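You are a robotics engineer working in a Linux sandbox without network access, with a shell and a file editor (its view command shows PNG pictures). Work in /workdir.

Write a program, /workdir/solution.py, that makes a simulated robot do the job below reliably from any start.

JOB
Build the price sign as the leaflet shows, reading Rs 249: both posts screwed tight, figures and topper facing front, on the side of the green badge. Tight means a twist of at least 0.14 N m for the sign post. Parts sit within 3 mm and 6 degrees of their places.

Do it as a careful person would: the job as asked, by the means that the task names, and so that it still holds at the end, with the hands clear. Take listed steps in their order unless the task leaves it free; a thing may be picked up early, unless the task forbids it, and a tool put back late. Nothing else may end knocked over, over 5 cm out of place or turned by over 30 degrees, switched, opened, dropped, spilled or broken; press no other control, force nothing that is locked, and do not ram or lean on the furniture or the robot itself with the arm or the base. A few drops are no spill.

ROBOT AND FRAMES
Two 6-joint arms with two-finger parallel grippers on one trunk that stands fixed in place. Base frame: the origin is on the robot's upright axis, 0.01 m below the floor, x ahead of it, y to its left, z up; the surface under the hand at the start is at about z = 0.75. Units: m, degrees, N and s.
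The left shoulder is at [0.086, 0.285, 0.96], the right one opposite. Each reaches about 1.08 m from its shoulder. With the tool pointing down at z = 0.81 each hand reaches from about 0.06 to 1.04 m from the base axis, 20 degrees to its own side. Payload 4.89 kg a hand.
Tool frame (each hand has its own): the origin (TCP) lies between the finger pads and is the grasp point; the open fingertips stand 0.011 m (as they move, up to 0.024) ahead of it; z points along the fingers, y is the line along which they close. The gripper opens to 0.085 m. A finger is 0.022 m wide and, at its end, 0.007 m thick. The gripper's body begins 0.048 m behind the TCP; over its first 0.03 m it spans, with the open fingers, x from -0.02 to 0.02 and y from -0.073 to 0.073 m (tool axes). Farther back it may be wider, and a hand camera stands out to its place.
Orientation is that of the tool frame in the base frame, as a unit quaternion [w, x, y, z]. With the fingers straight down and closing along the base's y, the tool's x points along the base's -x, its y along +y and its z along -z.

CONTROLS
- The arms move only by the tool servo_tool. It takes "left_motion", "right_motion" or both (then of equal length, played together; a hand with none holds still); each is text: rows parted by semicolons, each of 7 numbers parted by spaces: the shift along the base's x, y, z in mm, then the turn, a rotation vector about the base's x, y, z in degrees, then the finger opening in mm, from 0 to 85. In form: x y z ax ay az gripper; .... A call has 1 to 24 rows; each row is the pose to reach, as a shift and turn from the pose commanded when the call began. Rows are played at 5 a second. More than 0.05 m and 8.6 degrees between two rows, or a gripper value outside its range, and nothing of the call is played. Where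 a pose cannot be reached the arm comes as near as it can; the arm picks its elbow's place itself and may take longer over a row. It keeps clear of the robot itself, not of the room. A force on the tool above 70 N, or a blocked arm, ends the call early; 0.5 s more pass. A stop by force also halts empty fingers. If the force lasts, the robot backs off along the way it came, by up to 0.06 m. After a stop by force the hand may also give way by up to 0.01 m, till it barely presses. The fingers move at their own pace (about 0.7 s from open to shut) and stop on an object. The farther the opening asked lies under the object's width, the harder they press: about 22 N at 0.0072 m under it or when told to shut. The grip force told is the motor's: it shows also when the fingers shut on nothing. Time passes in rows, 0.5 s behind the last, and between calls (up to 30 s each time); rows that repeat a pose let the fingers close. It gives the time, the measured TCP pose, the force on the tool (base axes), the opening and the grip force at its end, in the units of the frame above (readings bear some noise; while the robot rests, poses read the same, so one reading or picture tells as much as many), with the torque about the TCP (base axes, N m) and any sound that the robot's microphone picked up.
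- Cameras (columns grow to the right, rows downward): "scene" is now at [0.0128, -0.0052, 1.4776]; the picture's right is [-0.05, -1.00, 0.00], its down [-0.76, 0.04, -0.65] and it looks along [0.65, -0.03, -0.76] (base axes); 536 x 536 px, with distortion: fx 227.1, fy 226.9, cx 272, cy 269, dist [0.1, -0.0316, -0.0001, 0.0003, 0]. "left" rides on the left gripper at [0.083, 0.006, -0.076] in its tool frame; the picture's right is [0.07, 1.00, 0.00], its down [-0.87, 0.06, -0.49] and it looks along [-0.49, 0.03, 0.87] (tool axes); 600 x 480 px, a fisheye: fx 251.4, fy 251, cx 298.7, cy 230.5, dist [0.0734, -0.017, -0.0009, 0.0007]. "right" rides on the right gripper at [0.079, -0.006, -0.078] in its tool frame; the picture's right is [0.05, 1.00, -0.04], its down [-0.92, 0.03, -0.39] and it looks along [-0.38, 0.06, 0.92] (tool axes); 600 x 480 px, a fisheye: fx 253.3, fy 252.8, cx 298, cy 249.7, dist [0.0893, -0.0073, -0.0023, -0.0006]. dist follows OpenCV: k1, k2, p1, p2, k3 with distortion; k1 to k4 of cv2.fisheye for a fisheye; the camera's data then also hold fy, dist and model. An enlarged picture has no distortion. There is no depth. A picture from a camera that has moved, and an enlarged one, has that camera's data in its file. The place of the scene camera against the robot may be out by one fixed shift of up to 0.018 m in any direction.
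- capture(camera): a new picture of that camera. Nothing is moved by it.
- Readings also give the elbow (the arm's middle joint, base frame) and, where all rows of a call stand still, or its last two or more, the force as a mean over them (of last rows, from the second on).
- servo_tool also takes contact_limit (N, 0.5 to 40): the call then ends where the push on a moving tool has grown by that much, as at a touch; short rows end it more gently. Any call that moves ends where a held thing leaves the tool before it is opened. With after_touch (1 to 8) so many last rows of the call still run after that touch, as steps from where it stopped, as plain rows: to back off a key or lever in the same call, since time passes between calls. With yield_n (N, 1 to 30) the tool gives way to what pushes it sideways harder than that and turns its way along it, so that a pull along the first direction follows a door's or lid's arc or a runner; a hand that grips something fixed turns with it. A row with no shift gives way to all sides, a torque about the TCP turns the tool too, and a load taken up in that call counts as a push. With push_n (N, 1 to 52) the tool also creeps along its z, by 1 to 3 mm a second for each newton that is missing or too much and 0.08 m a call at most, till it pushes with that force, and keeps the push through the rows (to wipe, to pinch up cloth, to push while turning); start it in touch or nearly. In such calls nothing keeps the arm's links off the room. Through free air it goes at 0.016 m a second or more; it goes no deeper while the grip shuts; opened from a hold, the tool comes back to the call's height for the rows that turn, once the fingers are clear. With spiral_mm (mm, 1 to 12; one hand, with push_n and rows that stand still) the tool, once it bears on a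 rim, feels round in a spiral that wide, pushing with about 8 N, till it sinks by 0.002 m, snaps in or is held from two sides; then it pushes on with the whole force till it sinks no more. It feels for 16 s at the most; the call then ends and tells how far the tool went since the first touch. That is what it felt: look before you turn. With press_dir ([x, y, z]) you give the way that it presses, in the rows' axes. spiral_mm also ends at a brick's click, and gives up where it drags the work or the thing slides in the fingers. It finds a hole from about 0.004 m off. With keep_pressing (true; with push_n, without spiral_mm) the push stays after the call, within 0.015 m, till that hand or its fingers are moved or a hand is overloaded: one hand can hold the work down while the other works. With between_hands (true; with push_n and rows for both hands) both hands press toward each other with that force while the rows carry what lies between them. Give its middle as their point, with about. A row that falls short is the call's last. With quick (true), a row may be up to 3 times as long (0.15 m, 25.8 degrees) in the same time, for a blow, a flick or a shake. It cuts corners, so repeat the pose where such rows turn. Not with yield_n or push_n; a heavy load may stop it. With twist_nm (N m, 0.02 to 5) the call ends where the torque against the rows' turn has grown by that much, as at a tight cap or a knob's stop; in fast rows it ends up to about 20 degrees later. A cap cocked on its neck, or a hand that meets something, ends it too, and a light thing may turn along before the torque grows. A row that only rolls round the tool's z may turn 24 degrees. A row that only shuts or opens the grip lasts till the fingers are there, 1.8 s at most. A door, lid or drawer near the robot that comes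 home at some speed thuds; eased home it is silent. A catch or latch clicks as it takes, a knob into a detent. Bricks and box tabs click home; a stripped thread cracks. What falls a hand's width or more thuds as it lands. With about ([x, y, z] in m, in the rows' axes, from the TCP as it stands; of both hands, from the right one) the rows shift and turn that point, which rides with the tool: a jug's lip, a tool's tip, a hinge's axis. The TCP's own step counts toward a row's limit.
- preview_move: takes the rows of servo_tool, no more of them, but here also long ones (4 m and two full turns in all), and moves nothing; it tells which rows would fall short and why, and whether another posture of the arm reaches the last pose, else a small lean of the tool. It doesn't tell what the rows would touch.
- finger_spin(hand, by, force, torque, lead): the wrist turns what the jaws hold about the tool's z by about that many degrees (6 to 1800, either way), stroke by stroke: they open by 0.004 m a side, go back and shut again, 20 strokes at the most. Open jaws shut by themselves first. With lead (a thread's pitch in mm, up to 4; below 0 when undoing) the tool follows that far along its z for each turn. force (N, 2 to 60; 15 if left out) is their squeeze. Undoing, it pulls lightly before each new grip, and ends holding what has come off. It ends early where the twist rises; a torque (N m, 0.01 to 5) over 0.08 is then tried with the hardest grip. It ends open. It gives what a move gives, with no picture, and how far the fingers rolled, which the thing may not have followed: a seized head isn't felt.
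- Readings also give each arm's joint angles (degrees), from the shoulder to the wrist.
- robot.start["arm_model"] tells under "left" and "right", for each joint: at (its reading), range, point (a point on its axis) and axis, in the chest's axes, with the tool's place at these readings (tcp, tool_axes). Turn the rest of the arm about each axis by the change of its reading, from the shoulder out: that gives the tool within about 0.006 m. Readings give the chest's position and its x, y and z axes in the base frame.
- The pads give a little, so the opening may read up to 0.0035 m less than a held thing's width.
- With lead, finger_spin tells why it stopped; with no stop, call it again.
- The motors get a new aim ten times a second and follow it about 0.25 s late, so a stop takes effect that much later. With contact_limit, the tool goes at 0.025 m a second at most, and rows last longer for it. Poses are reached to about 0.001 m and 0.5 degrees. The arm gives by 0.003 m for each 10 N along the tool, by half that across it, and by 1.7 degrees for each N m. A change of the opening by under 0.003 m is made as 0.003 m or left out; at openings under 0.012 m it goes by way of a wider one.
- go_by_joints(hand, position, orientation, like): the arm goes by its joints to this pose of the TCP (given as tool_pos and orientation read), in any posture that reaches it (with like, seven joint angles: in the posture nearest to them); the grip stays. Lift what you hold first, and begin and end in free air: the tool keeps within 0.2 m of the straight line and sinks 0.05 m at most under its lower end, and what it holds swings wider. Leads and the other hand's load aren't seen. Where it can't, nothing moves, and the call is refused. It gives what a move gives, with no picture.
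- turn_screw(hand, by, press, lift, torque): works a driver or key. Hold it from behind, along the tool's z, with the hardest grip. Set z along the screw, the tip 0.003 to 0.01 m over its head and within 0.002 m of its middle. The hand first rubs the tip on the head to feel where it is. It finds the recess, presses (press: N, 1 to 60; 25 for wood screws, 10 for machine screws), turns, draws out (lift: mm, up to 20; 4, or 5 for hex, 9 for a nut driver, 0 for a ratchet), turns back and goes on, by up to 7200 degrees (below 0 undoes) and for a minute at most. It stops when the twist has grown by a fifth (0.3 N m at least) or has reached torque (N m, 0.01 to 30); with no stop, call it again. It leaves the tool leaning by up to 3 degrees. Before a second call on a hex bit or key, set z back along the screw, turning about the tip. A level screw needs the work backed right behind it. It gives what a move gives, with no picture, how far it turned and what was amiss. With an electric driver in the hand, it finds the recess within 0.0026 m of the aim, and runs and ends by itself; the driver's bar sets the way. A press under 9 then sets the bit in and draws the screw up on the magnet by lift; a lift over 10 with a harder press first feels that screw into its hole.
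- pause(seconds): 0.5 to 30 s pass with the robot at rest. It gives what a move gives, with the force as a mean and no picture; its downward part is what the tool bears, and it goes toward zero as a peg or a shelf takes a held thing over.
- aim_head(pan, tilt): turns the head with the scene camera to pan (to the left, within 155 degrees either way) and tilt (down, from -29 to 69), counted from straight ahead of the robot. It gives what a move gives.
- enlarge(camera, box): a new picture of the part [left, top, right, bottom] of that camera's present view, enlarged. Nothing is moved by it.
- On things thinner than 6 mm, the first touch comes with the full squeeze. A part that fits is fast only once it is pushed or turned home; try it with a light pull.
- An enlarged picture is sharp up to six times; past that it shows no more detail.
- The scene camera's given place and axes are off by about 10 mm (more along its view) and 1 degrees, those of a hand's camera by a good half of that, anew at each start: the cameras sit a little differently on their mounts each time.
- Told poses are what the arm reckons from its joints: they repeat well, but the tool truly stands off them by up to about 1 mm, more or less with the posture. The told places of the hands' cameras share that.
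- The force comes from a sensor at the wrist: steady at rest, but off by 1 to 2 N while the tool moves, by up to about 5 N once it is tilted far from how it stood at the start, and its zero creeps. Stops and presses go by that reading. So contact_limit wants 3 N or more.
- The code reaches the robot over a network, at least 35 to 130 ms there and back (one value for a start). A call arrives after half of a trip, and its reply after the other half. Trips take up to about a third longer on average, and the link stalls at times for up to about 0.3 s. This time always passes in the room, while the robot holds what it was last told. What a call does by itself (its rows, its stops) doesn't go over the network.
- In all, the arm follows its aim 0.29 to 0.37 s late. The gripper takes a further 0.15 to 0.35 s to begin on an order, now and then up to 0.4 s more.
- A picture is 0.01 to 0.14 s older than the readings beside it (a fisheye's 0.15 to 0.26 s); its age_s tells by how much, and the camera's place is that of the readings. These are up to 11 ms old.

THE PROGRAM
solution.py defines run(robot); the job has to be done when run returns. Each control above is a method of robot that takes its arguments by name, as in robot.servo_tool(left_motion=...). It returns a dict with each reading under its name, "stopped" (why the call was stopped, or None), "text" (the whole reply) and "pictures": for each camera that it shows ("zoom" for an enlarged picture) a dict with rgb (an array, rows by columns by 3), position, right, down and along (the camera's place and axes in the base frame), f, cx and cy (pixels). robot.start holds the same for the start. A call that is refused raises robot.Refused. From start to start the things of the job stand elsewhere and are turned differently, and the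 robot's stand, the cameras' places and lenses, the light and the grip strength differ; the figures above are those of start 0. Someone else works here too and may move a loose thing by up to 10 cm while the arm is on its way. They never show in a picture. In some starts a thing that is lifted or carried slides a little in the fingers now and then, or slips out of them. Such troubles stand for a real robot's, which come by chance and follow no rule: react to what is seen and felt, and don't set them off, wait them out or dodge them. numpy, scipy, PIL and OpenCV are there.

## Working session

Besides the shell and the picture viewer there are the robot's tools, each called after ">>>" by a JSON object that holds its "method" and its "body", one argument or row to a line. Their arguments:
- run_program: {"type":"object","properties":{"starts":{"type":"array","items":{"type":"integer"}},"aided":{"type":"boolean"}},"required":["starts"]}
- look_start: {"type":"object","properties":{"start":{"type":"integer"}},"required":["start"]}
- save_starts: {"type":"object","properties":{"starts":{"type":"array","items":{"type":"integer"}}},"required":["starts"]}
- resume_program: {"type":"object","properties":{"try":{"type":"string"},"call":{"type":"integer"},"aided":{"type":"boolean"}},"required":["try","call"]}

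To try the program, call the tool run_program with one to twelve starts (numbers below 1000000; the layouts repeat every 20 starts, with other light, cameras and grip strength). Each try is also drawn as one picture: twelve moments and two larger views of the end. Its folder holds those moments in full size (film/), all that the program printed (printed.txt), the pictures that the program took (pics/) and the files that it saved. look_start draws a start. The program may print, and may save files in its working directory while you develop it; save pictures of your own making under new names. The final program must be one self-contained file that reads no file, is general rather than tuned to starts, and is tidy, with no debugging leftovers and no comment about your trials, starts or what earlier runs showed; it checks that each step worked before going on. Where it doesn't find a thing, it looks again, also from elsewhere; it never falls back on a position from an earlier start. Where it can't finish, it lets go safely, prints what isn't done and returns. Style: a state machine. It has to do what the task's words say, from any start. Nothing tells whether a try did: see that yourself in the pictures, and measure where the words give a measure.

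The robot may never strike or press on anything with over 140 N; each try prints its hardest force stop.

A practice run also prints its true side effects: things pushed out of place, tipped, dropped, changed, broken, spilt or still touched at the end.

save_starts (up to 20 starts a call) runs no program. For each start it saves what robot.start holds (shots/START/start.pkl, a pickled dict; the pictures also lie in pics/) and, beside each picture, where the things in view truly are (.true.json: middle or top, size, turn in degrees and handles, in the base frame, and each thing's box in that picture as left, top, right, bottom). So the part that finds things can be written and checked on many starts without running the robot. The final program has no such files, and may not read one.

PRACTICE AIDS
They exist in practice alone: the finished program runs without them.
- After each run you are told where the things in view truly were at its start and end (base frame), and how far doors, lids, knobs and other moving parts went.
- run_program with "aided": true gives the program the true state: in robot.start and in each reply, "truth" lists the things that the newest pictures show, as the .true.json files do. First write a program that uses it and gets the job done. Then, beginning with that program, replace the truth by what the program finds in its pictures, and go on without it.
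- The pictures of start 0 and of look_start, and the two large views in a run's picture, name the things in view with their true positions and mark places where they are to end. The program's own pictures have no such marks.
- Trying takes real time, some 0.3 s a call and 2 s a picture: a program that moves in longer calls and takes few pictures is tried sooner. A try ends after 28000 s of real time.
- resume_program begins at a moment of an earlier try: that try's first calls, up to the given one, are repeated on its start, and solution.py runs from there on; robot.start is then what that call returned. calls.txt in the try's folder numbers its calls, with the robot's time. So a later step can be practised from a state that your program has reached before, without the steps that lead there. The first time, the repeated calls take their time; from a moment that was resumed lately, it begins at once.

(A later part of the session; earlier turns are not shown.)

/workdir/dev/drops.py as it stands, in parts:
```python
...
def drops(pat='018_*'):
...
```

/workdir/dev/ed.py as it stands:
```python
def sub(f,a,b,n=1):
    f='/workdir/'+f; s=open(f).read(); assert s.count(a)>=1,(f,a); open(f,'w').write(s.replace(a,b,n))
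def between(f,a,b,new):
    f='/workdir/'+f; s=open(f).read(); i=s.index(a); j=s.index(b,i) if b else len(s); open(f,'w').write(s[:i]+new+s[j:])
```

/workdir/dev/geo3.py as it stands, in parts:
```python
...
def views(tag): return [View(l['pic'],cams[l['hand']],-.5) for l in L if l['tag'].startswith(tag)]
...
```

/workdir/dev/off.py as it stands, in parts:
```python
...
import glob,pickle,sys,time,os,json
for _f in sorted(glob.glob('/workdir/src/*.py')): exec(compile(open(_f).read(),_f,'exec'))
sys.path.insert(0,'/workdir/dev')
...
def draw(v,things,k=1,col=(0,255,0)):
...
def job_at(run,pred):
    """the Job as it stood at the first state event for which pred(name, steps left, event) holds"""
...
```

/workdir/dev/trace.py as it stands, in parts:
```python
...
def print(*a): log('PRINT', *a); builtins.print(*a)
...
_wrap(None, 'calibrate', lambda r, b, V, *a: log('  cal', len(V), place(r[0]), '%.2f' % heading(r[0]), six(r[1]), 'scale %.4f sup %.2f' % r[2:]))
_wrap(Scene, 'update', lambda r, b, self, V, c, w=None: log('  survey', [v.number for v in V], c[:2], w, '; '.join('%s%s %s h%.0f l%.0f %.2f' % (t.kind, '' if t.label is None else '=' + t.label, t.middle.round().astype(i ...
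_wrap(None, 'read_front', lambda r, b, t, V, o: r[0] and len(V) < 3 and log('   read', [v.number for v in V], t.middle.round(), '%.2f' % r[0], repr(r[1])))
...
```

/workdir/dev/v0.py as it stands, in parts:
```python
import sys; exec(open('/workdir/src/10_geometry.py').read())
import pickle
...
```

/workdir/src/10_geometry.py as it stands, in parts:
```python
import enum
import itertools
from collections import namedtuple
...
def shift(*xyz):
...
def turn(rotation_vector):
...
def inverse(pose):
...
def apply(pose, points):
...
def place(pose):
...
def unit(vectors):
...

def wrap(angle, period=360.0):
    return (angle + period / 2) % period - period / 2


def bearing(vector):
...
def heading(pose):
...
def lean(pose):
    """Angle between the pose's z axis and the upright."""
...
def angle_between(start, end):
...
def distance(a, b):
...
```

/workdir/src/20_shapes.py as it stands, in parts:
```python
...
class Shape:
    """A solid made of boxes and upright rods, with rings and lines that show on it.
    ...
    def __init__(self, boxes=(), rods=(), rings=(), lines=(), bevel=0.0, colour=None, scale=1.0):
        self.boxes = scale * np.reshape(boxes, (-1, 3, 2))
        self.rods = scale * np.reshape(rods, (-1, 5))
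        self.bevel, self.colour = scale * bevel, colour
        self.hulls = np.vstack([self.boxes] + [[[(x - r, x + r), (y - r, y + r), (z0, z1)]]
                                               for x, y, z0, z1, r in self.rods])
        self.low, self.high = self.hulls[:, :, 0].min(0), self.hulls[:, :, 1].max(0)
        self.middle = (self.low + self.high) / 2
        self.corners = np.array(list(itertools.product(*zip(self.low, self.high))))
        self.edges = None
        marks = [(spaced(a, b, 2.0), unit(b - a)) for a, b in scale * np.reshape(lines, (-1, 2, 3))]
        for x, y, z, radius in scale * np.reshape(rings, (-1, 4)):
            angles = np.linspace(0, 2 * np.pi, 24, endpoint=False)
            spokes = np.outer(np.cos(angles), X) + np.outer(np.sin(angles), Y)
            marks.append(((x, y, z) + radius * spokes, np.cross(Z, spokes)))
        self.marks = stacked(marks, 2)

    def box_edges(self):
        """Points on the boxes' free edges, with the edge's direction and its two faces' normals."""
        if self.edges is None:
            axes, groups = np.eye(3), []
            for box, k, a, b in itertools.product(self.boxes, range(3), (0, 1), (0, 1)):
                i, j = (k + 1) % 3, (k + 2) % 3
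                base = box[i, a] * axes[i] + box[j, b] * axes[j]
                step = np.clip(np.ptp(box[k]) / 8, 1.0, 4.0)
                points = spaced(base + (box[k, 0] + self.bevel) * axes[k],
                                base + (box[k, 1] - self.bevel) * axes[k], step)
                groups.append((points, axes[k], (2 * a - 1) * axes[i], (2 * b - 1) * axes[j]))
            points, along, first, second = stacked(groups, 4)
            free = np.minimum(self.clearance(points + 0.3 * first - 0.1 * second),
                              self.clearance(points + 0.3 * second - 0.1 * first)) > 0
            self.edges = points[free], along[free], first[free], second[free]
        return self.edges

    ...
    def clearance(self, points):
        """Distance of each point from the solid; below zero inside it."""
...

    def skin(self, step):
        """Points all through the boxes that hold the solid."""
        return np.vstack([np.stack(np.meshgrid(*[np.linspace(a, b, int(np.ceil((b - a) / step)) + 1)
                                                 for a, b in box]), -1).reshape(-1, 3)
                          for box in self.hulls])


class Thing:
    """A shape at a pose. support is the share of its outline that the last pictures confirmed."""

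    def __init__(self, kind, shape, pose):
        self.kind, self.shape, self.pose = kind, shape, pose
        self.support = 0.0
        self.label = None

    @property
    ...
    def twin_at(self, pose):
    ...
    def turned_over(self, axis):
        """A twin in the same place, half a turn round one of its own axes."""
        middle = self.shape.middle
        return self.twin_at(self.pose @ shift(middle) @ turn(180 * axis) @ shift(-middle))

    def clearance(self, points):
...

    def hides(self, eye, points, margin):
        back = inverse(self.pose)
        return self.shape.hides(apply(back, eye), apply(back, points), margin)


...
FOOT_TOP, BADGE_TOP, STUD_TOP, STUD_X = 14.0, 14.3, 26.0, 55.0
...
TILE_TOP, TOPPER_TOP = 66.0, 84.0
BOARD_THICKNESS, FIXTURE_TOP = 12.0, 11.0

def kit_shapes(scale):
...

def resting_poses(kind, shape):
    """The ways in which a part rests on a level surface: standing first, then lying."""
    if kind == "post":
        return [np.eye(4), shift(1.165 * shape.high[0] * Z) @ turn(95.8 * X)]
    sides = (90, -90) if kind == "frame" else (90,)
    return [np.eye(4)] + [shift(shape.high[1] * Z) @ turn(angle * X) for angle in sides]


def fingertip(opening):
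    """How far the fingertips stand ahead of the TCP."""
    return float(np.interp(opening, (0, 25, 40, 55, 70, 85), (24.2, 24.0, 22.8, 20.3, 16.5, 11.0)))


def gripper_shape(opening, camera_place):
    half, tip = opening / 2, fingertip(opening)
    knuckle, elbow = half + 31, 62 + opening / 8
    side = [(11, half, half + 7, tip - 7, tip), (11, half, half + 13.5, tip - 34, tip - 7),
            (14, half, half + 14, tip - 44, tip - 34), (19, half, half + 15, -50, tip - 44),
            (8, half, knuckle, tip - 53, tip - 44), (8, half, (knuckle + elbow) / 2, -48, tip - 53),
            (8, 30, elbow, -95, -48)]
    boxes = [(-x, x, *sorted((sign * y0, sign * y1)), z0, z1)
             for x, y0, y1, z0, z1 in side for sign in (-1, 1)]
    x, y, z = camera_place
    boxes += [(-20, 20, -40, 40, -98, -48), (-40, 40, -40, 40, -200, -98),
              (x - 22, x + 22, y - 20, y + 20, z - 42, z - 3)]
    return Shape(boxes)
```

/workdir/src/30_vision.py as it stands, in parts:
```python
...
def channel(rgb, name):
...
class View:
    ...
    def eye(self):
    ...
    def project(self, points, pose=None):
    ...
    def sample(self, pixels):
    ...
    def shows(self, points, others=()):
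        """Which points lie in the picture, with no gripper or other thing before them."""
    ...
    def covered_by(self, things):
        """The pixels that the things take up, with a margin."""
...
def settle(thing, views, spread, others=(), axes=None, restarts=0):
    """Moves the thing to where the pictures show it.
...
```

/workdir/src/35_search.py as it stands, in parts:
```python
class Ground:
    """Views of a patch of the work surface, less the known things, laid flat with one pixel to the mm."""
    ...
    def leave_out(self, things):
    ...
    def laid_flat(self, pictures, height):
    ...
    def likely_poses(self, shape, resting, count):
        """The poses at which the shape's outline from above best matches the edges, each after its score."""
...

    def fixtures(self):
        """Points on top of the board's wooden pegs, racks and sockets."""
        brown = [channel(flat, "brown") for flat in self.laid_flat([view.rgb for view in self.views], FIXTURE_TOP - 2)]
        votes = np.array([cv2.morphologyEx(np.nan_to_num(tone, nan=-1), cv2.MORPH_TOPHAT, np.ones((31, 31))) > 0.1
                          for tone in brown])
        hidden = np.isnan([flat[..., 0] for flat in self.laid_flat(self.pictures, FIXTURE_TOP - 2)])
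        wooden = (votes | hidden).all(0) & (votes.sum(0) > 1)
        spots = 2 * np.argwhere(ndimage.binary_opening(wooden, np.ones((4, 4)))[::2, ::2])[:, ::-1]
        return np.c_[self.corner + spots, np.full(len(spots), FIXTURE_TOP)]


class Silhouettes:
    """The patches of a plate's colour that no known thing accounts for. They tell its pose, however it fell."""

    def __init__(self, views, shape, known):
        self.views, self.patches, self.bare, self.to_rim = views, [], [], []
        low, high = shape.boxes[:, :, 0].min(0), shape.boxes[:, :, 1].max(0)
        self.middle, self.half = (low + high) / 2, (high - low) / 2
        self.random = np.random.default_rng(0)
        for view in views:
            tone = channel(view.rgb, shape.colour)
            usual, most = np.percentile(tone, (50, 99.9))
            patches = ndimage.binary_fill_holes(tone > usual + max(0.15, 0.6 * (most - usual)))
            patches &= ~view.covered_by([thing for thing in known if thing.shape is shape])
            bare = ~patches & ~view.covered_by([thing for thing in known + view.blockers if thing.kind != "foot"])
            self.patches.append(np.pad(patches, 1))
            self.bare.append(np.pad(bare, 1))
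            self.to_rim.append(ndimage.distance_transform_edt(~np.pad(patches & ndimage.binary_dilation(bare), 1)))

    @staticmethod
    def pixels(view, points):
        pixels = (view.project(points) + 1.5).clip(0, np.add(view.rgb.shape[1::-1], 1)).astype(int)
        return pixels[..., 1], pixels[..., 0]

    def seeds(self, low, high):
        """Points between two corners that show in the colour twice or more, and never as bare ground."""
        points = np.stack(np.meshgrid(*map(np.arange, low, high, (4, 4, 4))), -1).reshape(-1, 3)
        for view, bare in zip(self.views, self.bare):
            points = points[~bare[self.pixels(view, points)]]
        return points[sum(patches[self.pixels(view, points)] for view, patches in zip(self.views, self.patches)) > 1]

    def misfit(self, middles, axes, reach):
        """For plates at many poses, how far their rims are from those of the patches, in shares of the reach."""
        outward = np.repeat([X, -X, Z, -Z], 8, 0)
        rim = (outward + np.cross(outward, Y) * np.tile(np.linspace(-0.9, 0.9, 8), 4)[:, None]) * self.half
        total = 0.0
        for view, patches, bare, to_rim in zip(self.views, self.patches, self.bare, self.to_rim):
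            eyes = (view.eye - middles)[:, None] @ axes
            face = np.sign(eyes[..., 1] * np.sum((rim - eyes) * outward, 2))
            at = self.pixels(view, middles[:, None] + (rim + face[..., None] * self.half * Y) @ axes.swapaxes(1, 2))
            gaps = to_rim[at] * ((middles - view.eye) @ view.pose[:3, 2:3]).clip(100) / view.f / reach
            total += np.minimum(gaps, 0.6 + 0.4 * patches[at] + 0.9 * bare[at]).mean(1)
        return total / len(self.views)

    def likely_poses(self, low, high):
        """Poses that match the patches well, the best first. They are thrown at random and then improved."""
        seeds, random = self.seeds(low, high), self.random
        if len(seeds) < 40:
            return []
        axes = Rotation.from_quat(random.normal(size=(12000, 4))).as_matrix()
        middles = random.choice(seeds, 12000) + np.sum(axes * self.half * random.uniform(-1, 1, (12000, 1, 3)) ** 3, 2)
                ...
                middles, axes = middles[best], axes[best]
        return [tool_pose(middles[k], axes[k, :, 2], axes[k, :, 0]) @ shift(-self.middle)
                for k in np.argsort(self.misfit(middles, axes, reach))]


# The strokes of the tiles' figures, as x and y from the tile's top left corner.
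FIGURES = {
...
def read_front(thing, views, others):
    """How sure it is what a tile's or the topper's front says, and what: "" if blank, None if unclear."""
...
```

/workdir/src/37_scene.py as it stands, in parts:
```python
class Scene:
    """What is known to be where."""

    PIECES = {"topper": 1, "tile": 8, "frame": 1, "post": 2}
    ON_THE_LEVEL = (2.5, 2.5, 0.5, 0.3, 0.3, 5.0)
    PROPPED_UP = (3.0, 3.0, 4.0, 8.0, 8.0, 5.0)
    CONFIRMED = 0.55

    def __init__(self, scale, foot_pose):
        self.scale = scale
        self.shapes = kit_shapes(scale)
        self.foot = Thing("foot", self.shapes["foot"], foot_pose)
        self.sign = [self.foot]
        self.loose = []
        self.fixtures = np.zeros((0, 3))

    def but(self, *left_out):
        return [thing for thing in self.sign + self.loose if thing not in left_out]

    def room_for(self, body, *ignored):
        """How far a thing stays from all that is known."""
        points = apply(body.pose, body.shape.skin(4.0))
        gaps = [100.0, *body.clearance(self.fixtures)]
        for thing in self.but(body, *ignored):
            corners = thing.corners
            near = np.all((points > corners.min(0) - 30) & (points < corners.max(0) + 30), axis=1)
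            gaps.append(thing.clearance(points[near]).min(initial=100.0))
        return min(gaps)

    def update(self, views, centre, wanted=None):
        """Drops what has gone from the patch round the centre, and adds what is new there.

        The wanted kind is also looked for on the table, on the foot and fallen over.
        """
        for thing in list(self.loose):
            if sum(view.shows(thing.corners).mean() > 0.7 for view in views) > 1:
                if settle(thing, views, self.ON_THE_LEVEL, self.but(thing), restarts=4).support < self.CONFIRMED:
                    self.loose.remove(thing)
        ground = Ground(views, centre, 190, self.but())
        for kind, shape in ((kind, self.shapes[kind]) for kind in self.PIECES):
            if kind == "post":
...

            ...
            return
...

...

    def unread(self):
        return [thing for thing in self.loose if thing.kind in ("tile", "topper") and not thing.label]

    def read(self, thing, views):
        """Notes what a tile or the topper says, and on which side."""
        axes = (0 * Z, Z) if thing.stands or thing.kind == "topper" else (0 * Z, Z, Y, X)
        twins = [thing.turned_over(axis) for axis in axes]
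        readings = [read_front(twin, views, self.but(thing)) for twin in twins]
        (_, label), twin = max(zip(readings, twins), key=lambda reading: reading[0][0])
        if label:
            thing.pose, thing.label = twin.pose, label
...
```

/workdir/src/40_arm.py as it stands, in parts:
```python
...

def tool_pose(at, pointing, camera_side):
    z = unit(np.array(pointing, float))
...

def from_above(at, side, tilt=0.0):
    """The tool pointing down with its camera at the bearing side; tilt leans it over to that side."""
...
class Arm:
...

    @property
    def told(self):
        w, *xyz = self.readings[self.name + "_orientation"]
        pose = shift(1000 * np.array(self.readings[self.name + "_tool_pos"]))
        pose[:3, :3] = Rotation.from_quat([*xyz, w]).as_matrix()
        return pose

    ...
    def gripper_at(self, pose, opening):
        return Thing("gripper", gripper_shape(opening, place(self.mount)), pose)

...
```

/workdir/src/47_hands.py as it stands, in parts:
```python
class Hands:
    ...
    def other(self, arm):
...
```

```bash
cd /workdir && cat > /tmp/e1.py <<'EOF'
exec(open('/workdir/dev/ed.py').read())
# ---- search
between('src/35_search.py','    def fixtures(self):','class Silhouettes','''    def spots(self, mask, step, height):
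        spots = self.corner + step * np.argwhere(mask[::step, ::step])[:, ::-1]
        return np.c_[spots, np.full(len(spots), height)]

    def holders(self):
        """Points on top of the board's wooden pegs, racks and sockets."""
        brown = [channel(flat, "brown") for flat in self.laid_flat([view.rgb for view in self.views], HOLDER_TOP - 2)]
        votes = np.array([cv2.morphologyEx(np.nan_to_num(tone, nan=-1), cv2.MORPH_TOPHAT, np.ones((31, 31))) > 0.1
                          for tone in brown])
        hidden = np.isnan([flat[..., 0] for flat in self.laid_flat(self.pictures, HOLDER_TOP - 2)])
        wooden = (votes | hidden).all(0) & (votes.sum(0) > 1)
        return self.spots(ndimage.binary_opening(wooden, np.ones((4, 4))), 2, HOLDER_TOP)

    def tone(self, name, height):
        """A colour channel on the level, as the mean of the views; not a number where none shows it."""
        each = channel(np.array(list(self.laid_flat(self.pictures, height))), name)
        count = np.isfinite(each).sum(0)
        return np.nansum(each, 0) / np.where(count, count, np.nan)

    def board(self):
        """Points just under the top of the board, which is greyer than the table."""
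        brown = self.tone("brown", 0)
        board, table = np.nanpercentile(brown, (5, 90))
        grey = (brown < (board + table) / 2) & (table - board > 0.06)
        return self.spots(ndimage.binary_opening(ndimage.binary_closing(grey), np.ones((7, 7))), 4, -2.5)

    def leaflet(self):
        """Points on the white leaflet, which leans back from its lower edge behind the board."""
        light = self.tone("light", -BOARD_THICKNESS)
        white = self.spots(ndimage.binary_opening(light > np.nanmedian(light) + 0.5, np.ones((7, 7))), 6, 0)
        white = white[white[:, 1] > BOARD_BACK]
        edge = white[np.unique(white[:, 0], return_index=True)[1]]
        return np.vstack([edge + (0, 0.5 * height, height) for height in range(0, 260, 6)])


''')
between('src/35_search.py','class Silhouettes','# The strokes of','''class Silhouettes:
    """The patches of a plate's colour that no known thing accounts for. They tell its pose, however it fell."""

    def __init__(self, views, shape, known):
        self.views, self.patches, self.bare, self.to_rim = views, [], [], []
        self.middle, self.half = shape.plate.mean(1), np.ptp(shape.plate, axis=1) / 2
        for view in views:
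            tone = channel(view.rgb, shape.colour)
            usual, most = np.percentile(tone, (50, 99.9))
            patches = tone > usual + max(0.15, (0.45 if shape.colour == "light" else 0.6) * (most - usual))
            patches = ndimage.binary_fill_holes(ndimage.binary_closing(patches, iterations=3))
            patches &= ~view.covered_by([thing for thing in known if thing.shape is shape])
            bare = ~patches & ~view.covered_by([thing for thing in known + view.blockers if thing.kind != "foot"])
            self.patches.append(patches)
            self.bare.append(np.pad(bare[4:-4, 4:-4], 4))
            self.to_rim.append(ndimage.distance_transform_edt(~(patches & ndimage.binary_dilation(self.bare[-1]))))

    @staticmethod
    def pixels(view, points):
        pixels = (view.project(points) + 0.5).clip(0, np.subtract(view.rgb.shape[1::-1], 1)).astype(int)
        return pixels[..., 1], pixels[..., 0]

    def lumps(self, low, high):
        """Groups of points between two corners that show in the colour twice or more, and never as bare ground."""
        points = np.stack(np.meshgrid(*map(np.arange, low, high, (4, 4, 4))), -1)
        votes = 0
        for view, patches, bare in zip(self.views, self.patches, self.bare):
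            votes += (patches - 100 * bare)[self.pixels(view, points)]
        groups = ndimage.label(ndimage.binary_dilation(votes > 1))[0][votes > 1]
        sizes = np.bincount(groups)
        return [points[votes > 1][groups == group] for group in np.argsort(-sizes)[:4] if sizes[group] > 40]

    def misfit(self, middles, axes, reach):
        """For plates at many poses, how far their rims are from those of the patches, in shares of the reach."""
        outward = np.repeat([X, -X, Z, -Z], 8, 0)
        rim = (outward + np.cross(outward, Y) * np.tile(np.linspace(-0.9, 0.9, 8), 4)[:, None]) * self.half
        total = 0.0
        for view, patches, bare, to_rim in zip(self.views, self.patches, self.bare, self.to_rim):
            eyes = (view.eye - middles)[:, None] @ axes
            face = np.sign(eyes[..., 1] * np.sum((rim - eyes) * outward, 2))
            at = self.pixels(view, middles[:, None] + (rim + face[..., None] * self.half * Y) @ axes.swapaxes(1, 2))
            gaps = to_rim[at] * ((middles - view.eye) @ view.pose[:3, 2:3]).clip(100) / view.f / reach
            total += np.minimum(gaps, 0.75 + 0.25 * patches[at] + 0.75 * bare[at]).mean(1)
        return total

    def likely_pose(self, lump, random):
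        """The pose in the lump that best matches the patches. Poses are thrown at random and then improved."""
        axes = Rotation.from_quat(random.normal(size=(12000, 4))).as_matrix()
        middles = random.choice(lump, 12000) + np.sum(axes * self.half * random.uniform(-1, 1, (12000, 1, 3)) ** 3, 2)
        for reach, count in ((16, 400), (10, 150), (6, 60), (4, 20), (2.5, 8), (2.5, 1)):
            best = np.argsort(self.misfit(middles, axes, reach))[:count]
            for _ in range(10):
                jolts = reach * random.normal(size=(10 * count, 6)) * np.tile(np.linspace(0, 0.5, 10), count)[:, None]
                turns = Rotation.from_rotvec(jolts[:, 3:] / self.half[[2, 0, 0]]).as_matrix()
                middles, axes = middles[best].repeat(10, 0) + jolts[:, :3], axes[best].repeat(10, 0) @ turns
                best = 10 * np.arange(count) + self.misfit(middles, axes, reach).reshape(-1, 10).argmin(1)
            middles, axes = middles[best], axes[best]
        return pose_from(middles[0], axes[0, :, 2], axes[0, :, 0]) @ shift(-self.middle)


''')
# ---- shapes
sub('src/20_shapes.py','''    def box_edges(self):''','''    @property
    def plate(self):
        """The box that holds all the boxes."""
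        return np.c_[self.boxes.min((0, 2)), self.boxes.max((0, 2))]

    def box_edges(self):''')
sub('src/20_shapes.py','''        middle = self.shape.middle
        return self.twin_at(self.pose @ shift(middle) @ turn(180 * axis) @ shift(-middle))
''','''        middle = self.shape.plate.mean(1)
        return self.twin_at(self.pose @ shift(middle) @ turn(180 * axis) @ shift(-middle))

    def levelled(self):
        """A twin in the same place, with its most nearly level face quite level."""
        normal = self.pose[:3, np.abs(self.pose[2, :3]).argmax()]
        tilt = turn(np.degrees(np.sign(normal[2]) * np.cross(normal, Z)))
        return self.twin_at(shift(self.middle) @ tilt @ shift(-self.middle) @ self.pose)
''')
sub('src/20_shapes.py','BOARD_THICKNESS, FIXTURE_TOP = 12.0, 11.0','BOARD_THICKNESS, BOARD_BACK, HOLDER_TOP = 12.0, 150.0, 11.0')
between('src/20_shapes.py','def resting_poses','def fingertip','''def lying_post(shape, level, propped=0.0):
    """The pose of a post that lies on a level, with its top or its base propped up by so many degrees."""
    post = Thing("post", shape, turn((95.8 - propped) * X))
    return shift((level - post.bottom) * Z) @ post.pose


''')
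between('src/20_shapes.py','''    def skin(self, step):''','class Thing','''    def skin(self, step):
        """Points all over the boxes that hold the solid."""
        if step not in self.skins:
            grids = [np.stack(np.meshgrid(*[np.linspace(a, b, int(np.ceil((b - a) / step)) + 1) for a, b in box]), -1)
                     for box in self.hulls]
            self.skins[step] = np.vstack([grid[(grid[..., None] == box).any((3, 4))]
                                          for grid, box in zip(grids, self.hulls)])
        return self.skins[step]


''')
sub('src/20_shapes.py','        self.edges = None\n','        self.edges, self.skins = None, {}\n')
sub('src/20_shapes.py','def gripper_shape(','@functools.lru_cache(50)\ndef gripper_shape(')
sub('src/10_geometry.py','import itertools','import functools\nimport itertools')
sub('src/40_arm.py','gripper_shape(opening, place(self.mount))','gripper_shape(round(opening), tuple(place(self.mount)))')
between('src/40_arm.py','def tool_pose','def from_above','')
sub('src/10_geometry.py','def wrap(','''def pose_from(at, z, roughly_x):
    z = unit(np.array(z, float))
    y = unit(np.cross(z, roughly_x))
    pose = shift(at)
    pose[:3, :3] = np.array([np.cross(y, z), y, z]).T
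    return pose


def wrap(''')
import glob
for f in glob.glob('/workdir/src/*.py'):
    s=open(f).read(); open(f,'w').write(s.replace('tool_pose(','pose_from('))
# ---- scene
between('src/37_scene.py','class Scene:','    def unread','''class Scene:
    """What is known to be where. fixtures are points on the board, its holders and the leaflet."""

    PIECES = {"topper": 1, "tile": 8, "frame": 1, "post": 2}
    ON_THE_LEVEL = (2.5, 2.5, 0.5, 0.3, 0.3, 5.0)
    ANYHOW = (2.5, 2.5, 2.5, 4.0, 4.0, 4.0)
    CONFIRMED = 0.55

    def __init__(self, scale, foot_pose):
        self.scale = scale
        self.shapes = kit_shapes(scale)
        self.foot = Thing("foot", self.shapes["foot"], foot_pose)
        self.sign = [self.foot]
        self.loose = []
        self.fixtures = np.zeros((0, 3))
        self.random = np.random.default_rng(0)

    def but(self, *left_out):
        return [thing for thing in self.sign + self.loose if thing not in left_out]

    def missing(self, kind):
        return self.PIECES[kind] - sum(thing.kind == kind for thing in self.but())

    def room_for(self, body, *ignored):
        """How far a thing stays from the table and from all that is known, up to 30 mm."""
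        points = apply(body.pose, body.shape.skin(4.0))
        return min(points[:, 2].min() + BOARD_THICKNESS + 2.5, body.least_clearance(self.fixtures),
                   *(thing.least_clearance(points) for thing in self.but(body, *ignored)))

    def update(self, views, centre, fallen):
        """Drops what has gone from the patch round the centre, and adds what is new there.

        With fallen, things are also looked for as a fall may have left them.
        """
        for thing in list(self.loose):
            if sum(view.shows(thing.corners, self.but(thing)).mean() > 0.7 for view in views) > 1:
                spread = self.ON_THE_LEVEL if lean(thing.pose) < 2 else self.ANYHOW
                if settle(thing, views, spread, self.but(thing), restarts=4).support < self.CONFIRMED:
                    self.loose.remove(thing)
        plates = ("topper", "tile", "frame")
        for kind in plates:
            while fallen and self.missing(kind) and self.add_by_colour(views, centre, kind):
                pass
        ground = Ground(views[:3], centre, 190, self.but())
        for kind in plates:
            self.add_by_outline(views, ground, kind, [np.eye(4)], self.ON_THE_LEVEL)
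        elsewhere = np.abs(self.fixtures - centre)[:, :2].max(1) > 130
        self.fixtures = np.vstack([self.fixtures[elsewhere], ground.holders(), ground.board(), ground.leaflet()])
        post, levels = self.shapes["post"], (0, -BOARD_THICKNESS, FOOT_TOP) if fallen else (0,)
        for level in self.scale * np.array(levels):
            self.add_by_outline(views, ground, "post", [shift(level * Z), lying_post(post, level)], self.ON_THE_LEVEL)
        if fallen:
            propped = [lying_post(post, level, angle) for level in levels[:2] for angle in (-16, -8, 8, 16, 24)]
            self.add_by_outline(views, ground, "post", propped, self.ANYHOW)
        for thing in self.unread():
            self.read(thing, views)

    def add_by_outline(self, views, ground, kind, restings, spread):
        """Adds the things of a kind that rest in one of the given ways."""
        shape, missing = self.shapes[kind], self.missing(kind)
        guesses = [guess for resting in restings if missing for guess in ground.likely_poses(shape, resting, missing + 3)]
        for score, pose in sorted(guesses, key=lambda guess: -guess[0]):
            thing = Thing(kind, shape, pose)
            if self.missing(kind) and score > (0.29 if kind == "post" else 0.38) and not self.is_taken(thing):
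                twins = [thing, thing.turned_over(Z)] if kind == "frame" else [thing]
                ground.leave_out(self.add_best(twins, views, spread))

    def add_by_colour(self, views, centre, kind):
        """Adds one plate of a kind, in whatever pose. False if there is none."""
        silhouettes = Silhouettes(views, self.shapes[kind], self.but())
        low, high = centre[:2] - 220, np.minimum(centre[:2] + 220, (np.inf, BOARD_BACK + 90))
        for lump in silhouettes.lumps((*low, 2 - BOARD_THICKNESS), (*high, 190)):
            thing = Thing(kind, self.shapes[kind], silhouettes.likely_pose(lump, self.random))
            twins = [thing] + [thing.turned_over(axis) for axis in {"topper": (X,), "frame": (X, Y, Z)}.get(kind, ())]
            for thing in self.add_best(twins, views, self.ANYHOW):
                level = settle(thing.levelled(), views, (1, 1, 1, 0, 0, 1), self.but(thing))
                if angle_between(level.pose, thing.pose) < 5 and level.support > thing.support - 0.04:
                    thing.pose = level.pose
                return True
        return False

    def add_best(self, twins, views, spread):
        """Adds the twin that fits the views best, if it fits well. Returns a list of what was added."""
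        thing = max((settle(twin, views, spread, self.but()) for twin in twins), key=lambda twin: twin.support)
        if 0.25 < thing.support < 0.7:
            settle(thing, views, spread, self.but(), restarts=12)
        added = [thing] if thing.support > self.CONFIRMED and not self.is_taken(thing) else []
        self.loose += added
        return added

    def is_taken(self, thing):
        """Whether something else is known to be in the thing's place."""
        points = apply(thing.pose, thing.shape.skin(3.0))
        points = points[thing.clearance(points) < 1]
        return (any(np.mean(other.clearance(points) < -1) > 0.03 for other in self.but(thing))
                or thing.bottom < -BOARD_THICKNESS - 6
                or thing.kind == "post" and np.sum(thing.clearance(self.fixtures) < 0) > 25)

''')
sub('src/20_shapes.py','''    def hides(self, eye, points, margin):
        back''','''    def least_clearance(self, points, most=30.0):
        points = apply(inverse(self.pose), points)
        near = np.all((points > self.shape.low - most) & (points < self.shape.high + most), axis=1)
        return self.shape.clearance(points[near]).min(initial=most)

    def hides(self, eye, points, margin):
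        back''')
sub('src/37_scene.py','''        axes = (0 * Z, Z) if thing.stands or thing.kind == "topper" else (0 * Z, Z, Y, X)
        twins = [thing.turned_over(axis) for axis in axes]
        readings = [read_front(twin, views, self.but(thing)) for twin in twins]
        (_, label), twin = max(zip(readings, twins), key=lambda reading: reading[0][0])
''','''        twins = [thing.turned_over(axis) for axis in (0 * Z, Z, Y, X)[:4 if thing.kind == "tile" else 2]]
        readings = [(*read_front(twin, views, self.but(thing)), twin) for twin in twins]
        _, label, twin = max(readings, key=lambda reading: reading[0] + 0.1 * reading[2].stands)
''')
EOF
python /tmp/e1.py
sed -i 's/w=None: log/w=None: log/' dev/trace.py
cat > dev/t6.py <<'EOF'
exec(open('/workdir/dev/drops.py').read().split("if __name__")[0])
nv=int(sys.argv[1]); runs=sys.argv[2]
carry={}
for k,(run,e,st,T) in enumerate(drops()):
    if runs!='all' and run[-3:] not in runs.split(','): continue
    kind='post' if 'post' in e[1] else e[1].split()[0]
    j=job_at(run,lambda n,s,x:x[3]==st[3] and x[1]==st[1]); sc=j.scene; old=list(sc.loose)
    V=[j.view(n) for n in e[2][:nv]]; t0=time.time()
    sc.update(V,e[3],True); out=[]
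    for t in sc.loose:
        name,d,tt=min(((x[0],distance(x[1],t.middle),x[2]['tilt']) for x in e[4] if t.kind in x[0]),key=lambda x:x[1])
        if t not in old: out.append('%s=%s s%.2f d%.0f l%.0f/%.0f'%(name.split()[t.kind!='tile'],t.label,t.support,d,lean(t.pose),tt))
    ok=any(distance(t.middle,T[0][1])<6 for t in sc.loose)
    print(k,e[1],'OK' if ok else 'MISS',out,'gone',[t.kind for t in old if t not in sc.loose],'%.0fs'%(time.time()-t0),flush=True)
    del j.view; pickle.dump((run,st,e[1],T,[(t.kind,t.pose,t.label,t.support) for t in sc.loose],sc.fixtures),open(f'/tmp/scene{nv}_{k}.pkl','wb'))
EOF
(python dev/t6.py 3 all > /tmp/a3.txt 2>&1 &  python dev/t6.py 7 all > /tmp/a7.txt 2>&1; wait); grep -c OK /tmp/a3.txt; grep -v OK /tmp/a3.txt | tail -20; echo; sed "s/'//g; s/gone \[\]//" /tmp/a7.txt
```

```text
Still running in the background as job /tmp/bash_jobs.1000/3687910ade02 (pid 5030).
```

```bash
cd /workdir && cat /tmp/bash_jobs.1000/3687910ade02/stdout | sed "s/'//g" | cut -c1-170
```

```text
33
6 tile 2 MISS [rupee=None s1.00 d1 l75/104] gone [] 5s
7 tile 4 MISS [rupee=None s0.93 d1 l105/104, two=2 s0.95 d1 l65/65, five=None s0.67 d12 l149/4, four=None s0.55 d16 l5/0] gone [tile] 14s
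13 frame MISS [frame=None s0.60 d159 l83/94] gone [] 11s
21 left post MISS [] gone [] 9s
23 right post MISS [] gone [] 12s

0 tile Rs OK [rupee=None s0.91 d0 l90/90]  7s
1 tile 2 OK [rupee=None s0.95 d1 l90/90, two=2 s0.94 d1 l90/90]  13s
2 tile 4 OK [rupee=None s0.87 d2 l92/90, four=None s0.83 d2 l72/105]  19s
3 tile 9 OK [rupee=None s0.84 d1 l92/90, nine=9 s0.96 d0 l56/55, four=None s0.86 d1 l105/105, two=2 s0.97 d1 l90/90]  24s
4 topper OK [topper=offer s0.86 d1 l4/4, rupee=None s0.90 d2 l92/90]  13s
5 tile Rs OK [rupee=None s0.90 d1 l104/104, five=5 s0.82 d0 l3/4] gone [tile] 16s
6 tile 2 OK [two=2 s0.92 d1 l65/65, rupee=None s0.98 d1 l76/104]  12s
7 tile 4 OK [rupee=None s0.90 d1 l76/104, two=2 s0.92 d1 l65/65, four=4 s0.83 d1 l0/0] gone [tile] 23s
8 tile 9 OK [four=4 s0.73 d2 l90/90, nine=9 s0.73 d1 l90/90, two=2 s0.79 d2 l65/64, rupee=None s0.86 d1 l76/104, five=5 s0.82 d1 l3/4] gone [tile] 29s
9 topper OK [topper=offer s0.87 d1 l142/141, four=4 s0.73 d3 l90/90, nine=9 s0.64 d1 l90/90, two=2 s0.97 d1 l63/63, rupee=None s0.92 d1 l76/104]  33s
10 frame OK [topper=offer s0.78 d1 l106/105, frame=None s0.84 d1 l76/76] gone [topper] 24s
11 frame MISS [frame=None s0.65 d374 l150/90]  28s
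12 topper OK [topper=offer s0.91 d1 l0/0]  47s
13 frame OK [four=None s0.59 d265 l76/0, frame=None s0.58 d1 l130/94]  25s
14 topper OK [topper=offer s0.89 d1 l80/80, frame=None s0.80 d1 l104/105]  28s
15 tile Rs OK [rupee=Rs s0.82 d1 l0/0, four=None s0.88 d1 l0/0]  11s
16 tile 2 OK [rupee=Rs s0.69 d2 l90/90, two=None s0.65 d1 l100/100]  16s
17 tile 4 OK [four=None s0.87 d2 l91/90, two=None s0.80 d1 l90/90, rupee=Rs s0.72 d2 l90/90]  17s
18 tile 9 OK [four=None s0.80 d2 l90/90, rupee=Rs s0.70 d2 l90/90, two=None s0.73 d1 l90/90, nine=9 s0.68 d4 l7/1]  24s
19 topper OK [topper=offer s0.72 d0 l89/90, two=None s0.82 d1 l89/90, rupee=Rs s0.70 d1 l90/90, nine=None s0.68 d12 l0/0]  23s
20 right post OK [nine=None s0.61 d267 l121/0, post=None s0.77 d0 l96/96]  8s
21 left post MISS []  15s
22 frame OK [frame=None s0.88 d1 l94/94, post=None s0.68 d1 l96/96]  31s
23 right post MISS []  15s
24 left post OK [post=None s0.57 d0 l96/96]  22s
25 frame OK [frame=None s0.84 d2 l90/90, post=None s0.58 d1 l96/96]  33s
26 frame OK [nine=None s0.73 d268 l93/0, frame=None s0.77 d2 l90/90]  21s
27 topper OK [topper=offer s0.85 d1 l5/4, frame=None s0.58 d351 l141/90]  39s
28 tile Rs OK [rupee=Rs s0.91 d1 l19/19]  9s
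29 tile 2 OK [two=None s0.84 d1 l88/93, rupee=Rs s0.89 d0 l19/19]  12s
30 tile 4 OK [two=None s0.86 d2 l92/92, rupee=Rs s0.93 d0 l19/19, four=4 s0.94 d1 l0/0]  19s
31 tile 9 OK [nine=9 s0.71 d2 l86/90, two=None s0.83 d1 l87/92, rupee=Rs s0.84 d1 l20/20, four=None s0.93 d0 l0/0]  21s
32 topper OK [topper=offer s0.92 d3 l102/101]  6s
33 tile Rs OK [rupee=None s0.87 d1 l88/90]  7s
34 tile 2 OK [two=2 s0.82 d1 l85/85, rupee=None s0.82 d1 l90/90, five=5 s0.75 d1 l0/0] gone [tile] 17s
35 tile 4 OK [two=2 s0.84 d1 l85/85, rupee=None s0.85 d2 l87/90, five=5 s0.74 d1 l0/0, four=4 s0.89 d1 l0/0] gone [tile] 21s
36 tile 9 OK [two=2 s0.80 d1 l85/85, nine=None s0.70 d1 l90/90, five=5 s0.75 d1 l0/0, four=None s0.87 d1 l0/0] gone [tile] 20s
37 topper OK [topper=offer s0.91 d1 l107/106, rupee=None s0.88 d1 l91/90, two=2 s0.90 d1 l85/85] gone [tile] 18s
```

```bash
cd /workdir && cat > /tmp/e1.py <<'EOF'
exec(open('/workdir/dev/ed.py').read())
between('src/35_search.py','    def tone(self, name','class Silhouettes','''    def board(self):
        """Points just under the top of the board, which is greyer than the table."""
        brown = np.fmin.reduce(channel(np.array(list(self.laid_flat(self.pictures, 0))), "brown"))
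        board, table = np.nanpercentile(brown, (5, 90))
        grey = (brown < (board + table) / 2) & (table - board > 0.06)
        return self.spots(ndimage.binary_opening(ndimage.binary_closing(grey), np.ones((7, 7))), 4, -2.5)


def find_leaflet(view):
    """A list with the white leaflet that leans back behind the board, found by its lower edge; empty if there is none."""
    table = np.stack(np.meshgrid(np.arange(-400, 400, 2), BOARD_BACK + np.arange(0, 170, 2), -BOARD_THICKNESS), -1)[:, :, 0]
    light = channel(view.sample(view.project(table)), "light")
    white = ndimage.binary_opening(light > np.median(light[:15]) + 0.35, np.ones((3, 3)))
    edge = table[white.argmax(0), np.arange(table.shape[1])][white.any(0)]
    if len(edge) < 100:
        return []
    dx, dy, x, y = cv2.fitLine(edge[:, :2].astype(np.float32), cv2.DIST_L1, 0, 0.01, 0.01).ravel()
    pose = shift(x, y, -BOARD_THICKNESS) @ turn(wrap(bearing((dx, dy)), 180) * Z)
    along, off, _ = apply(inverse(pose), edge).T
    along = along[np.abs(off) < 25]
    return [Thing("leaflet", Shape([(along.min(), along.max(), 0, 40, 0, 340)]), pose @ turn(-33 * X))]


''')
sub('src/37_scene.py','fixtures are points on the board, its holders and the leaflet.','fixtures are points on the board and its holders.')
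sub('src/37_scene.py','        self.loose = []\n','        self.loose, self.bystanders = [], []\n')
sub('src/37_scene.py','self.sign + self.loose if','self.sign + self.loose + self.bystanders if')
sub('src/37_scene.py',', ground.leaflet()]',']')
sub('src/37_scene.py','self.add_by_outline(views, ','self.add_by_outline(',9)
sub('src/37_scene.py','def add_by_outline(self, views, ','def add_by_outline(self, ')
sub('src/37_scene.py','self.add_best(twins, views, spread))','self.add_best(twins, ground.views, spread))')
between('src/37_scene.py','            twins = [thing] + [thing.turned_over(axis) for','        return False','''            axes = (0 * X, X, Y, Z)[:{"tile": 1, "topper": 2, "frame": 4}[kind]]
            twins = [twin.turned_over(axis) for twin in (thing.levelled(), thing) for axis in axes]
            if self.add_best(twins, views, self.ANYHOW):
                return True
''')
sub('src/35_search.py','''            patches &= ~view.covered_by([thing for thing in known if thing.shape is shape])''','''            patches &= ~view.covered_by([thing for thing in known if thing.shape.colour == shape.colour])''')
sub('src/35_search.py','0, 40, 0, 340)])','0, 40, 0, 340)], colour="light")')
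EOF
python /tmp/e1.py
cat > dev/t9.py <<'EOF'
exec(open('/workdir/dev/drops.py').read().split("if __name__")[0])
ims=[];L={}
for k,(run,e,st,T) in enumerate(drops()):
    if k in (0,9,10,13,19,25,31,37):
        j=job_at(run,lambda n,s,x:x[3]==st[3] and x[1]==st[1]); v=j.view(1); v.pose=inverse(j.hands.arms[0].job)@v.pose
        import copy
        st0=pickle.load(open(f'/workdir/shots/{int(run[-3:])%20}/start.pkl','rb'))
        f=find_leaflet(v); print(run,[(t.pose[:3,3].round(),round(heading(t.pose)),t.shape.boxes[0,0].round()) for t in f])
        ims.append(cv2.resize(draw(v,f,col=(0,0,255),k=2),(400,400),interpolation=cv2.INTER_AREA))
cv2.imwrite('/workdir/view/fit.png',np.vstack([np.hstack(ims[:4]),np.hstack(ims[4:])]))
EOF
python dev/t9.py
```

```text
018_start100 [(array([ 73., 201., -12.]), -1, array([-237.,  211.]))]
018_start104 [(array([-21., 160., -12.]), 2, array([-82., 357.]))]
018_start105 [(array([  4., 174., -12.]), -4, array([-171.,  255.]))]
018_start111 [(array([153., 237., -12.]), 12, array([-279.,  120.]))]
018_start112 [(array([ 15., 235., -12.]), 5, array([-135.,  296.]))]
018_start115 [(array([157., 211., -12.]), 6, array([-263.,  112.]))]
018_start117 [(array([ 94., 217., -12.]), -3, array([-217.,  204.]))]
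018_start118 [(array([-138.,  255.,  -12.]), -10, array([-75., 330.]))]
```

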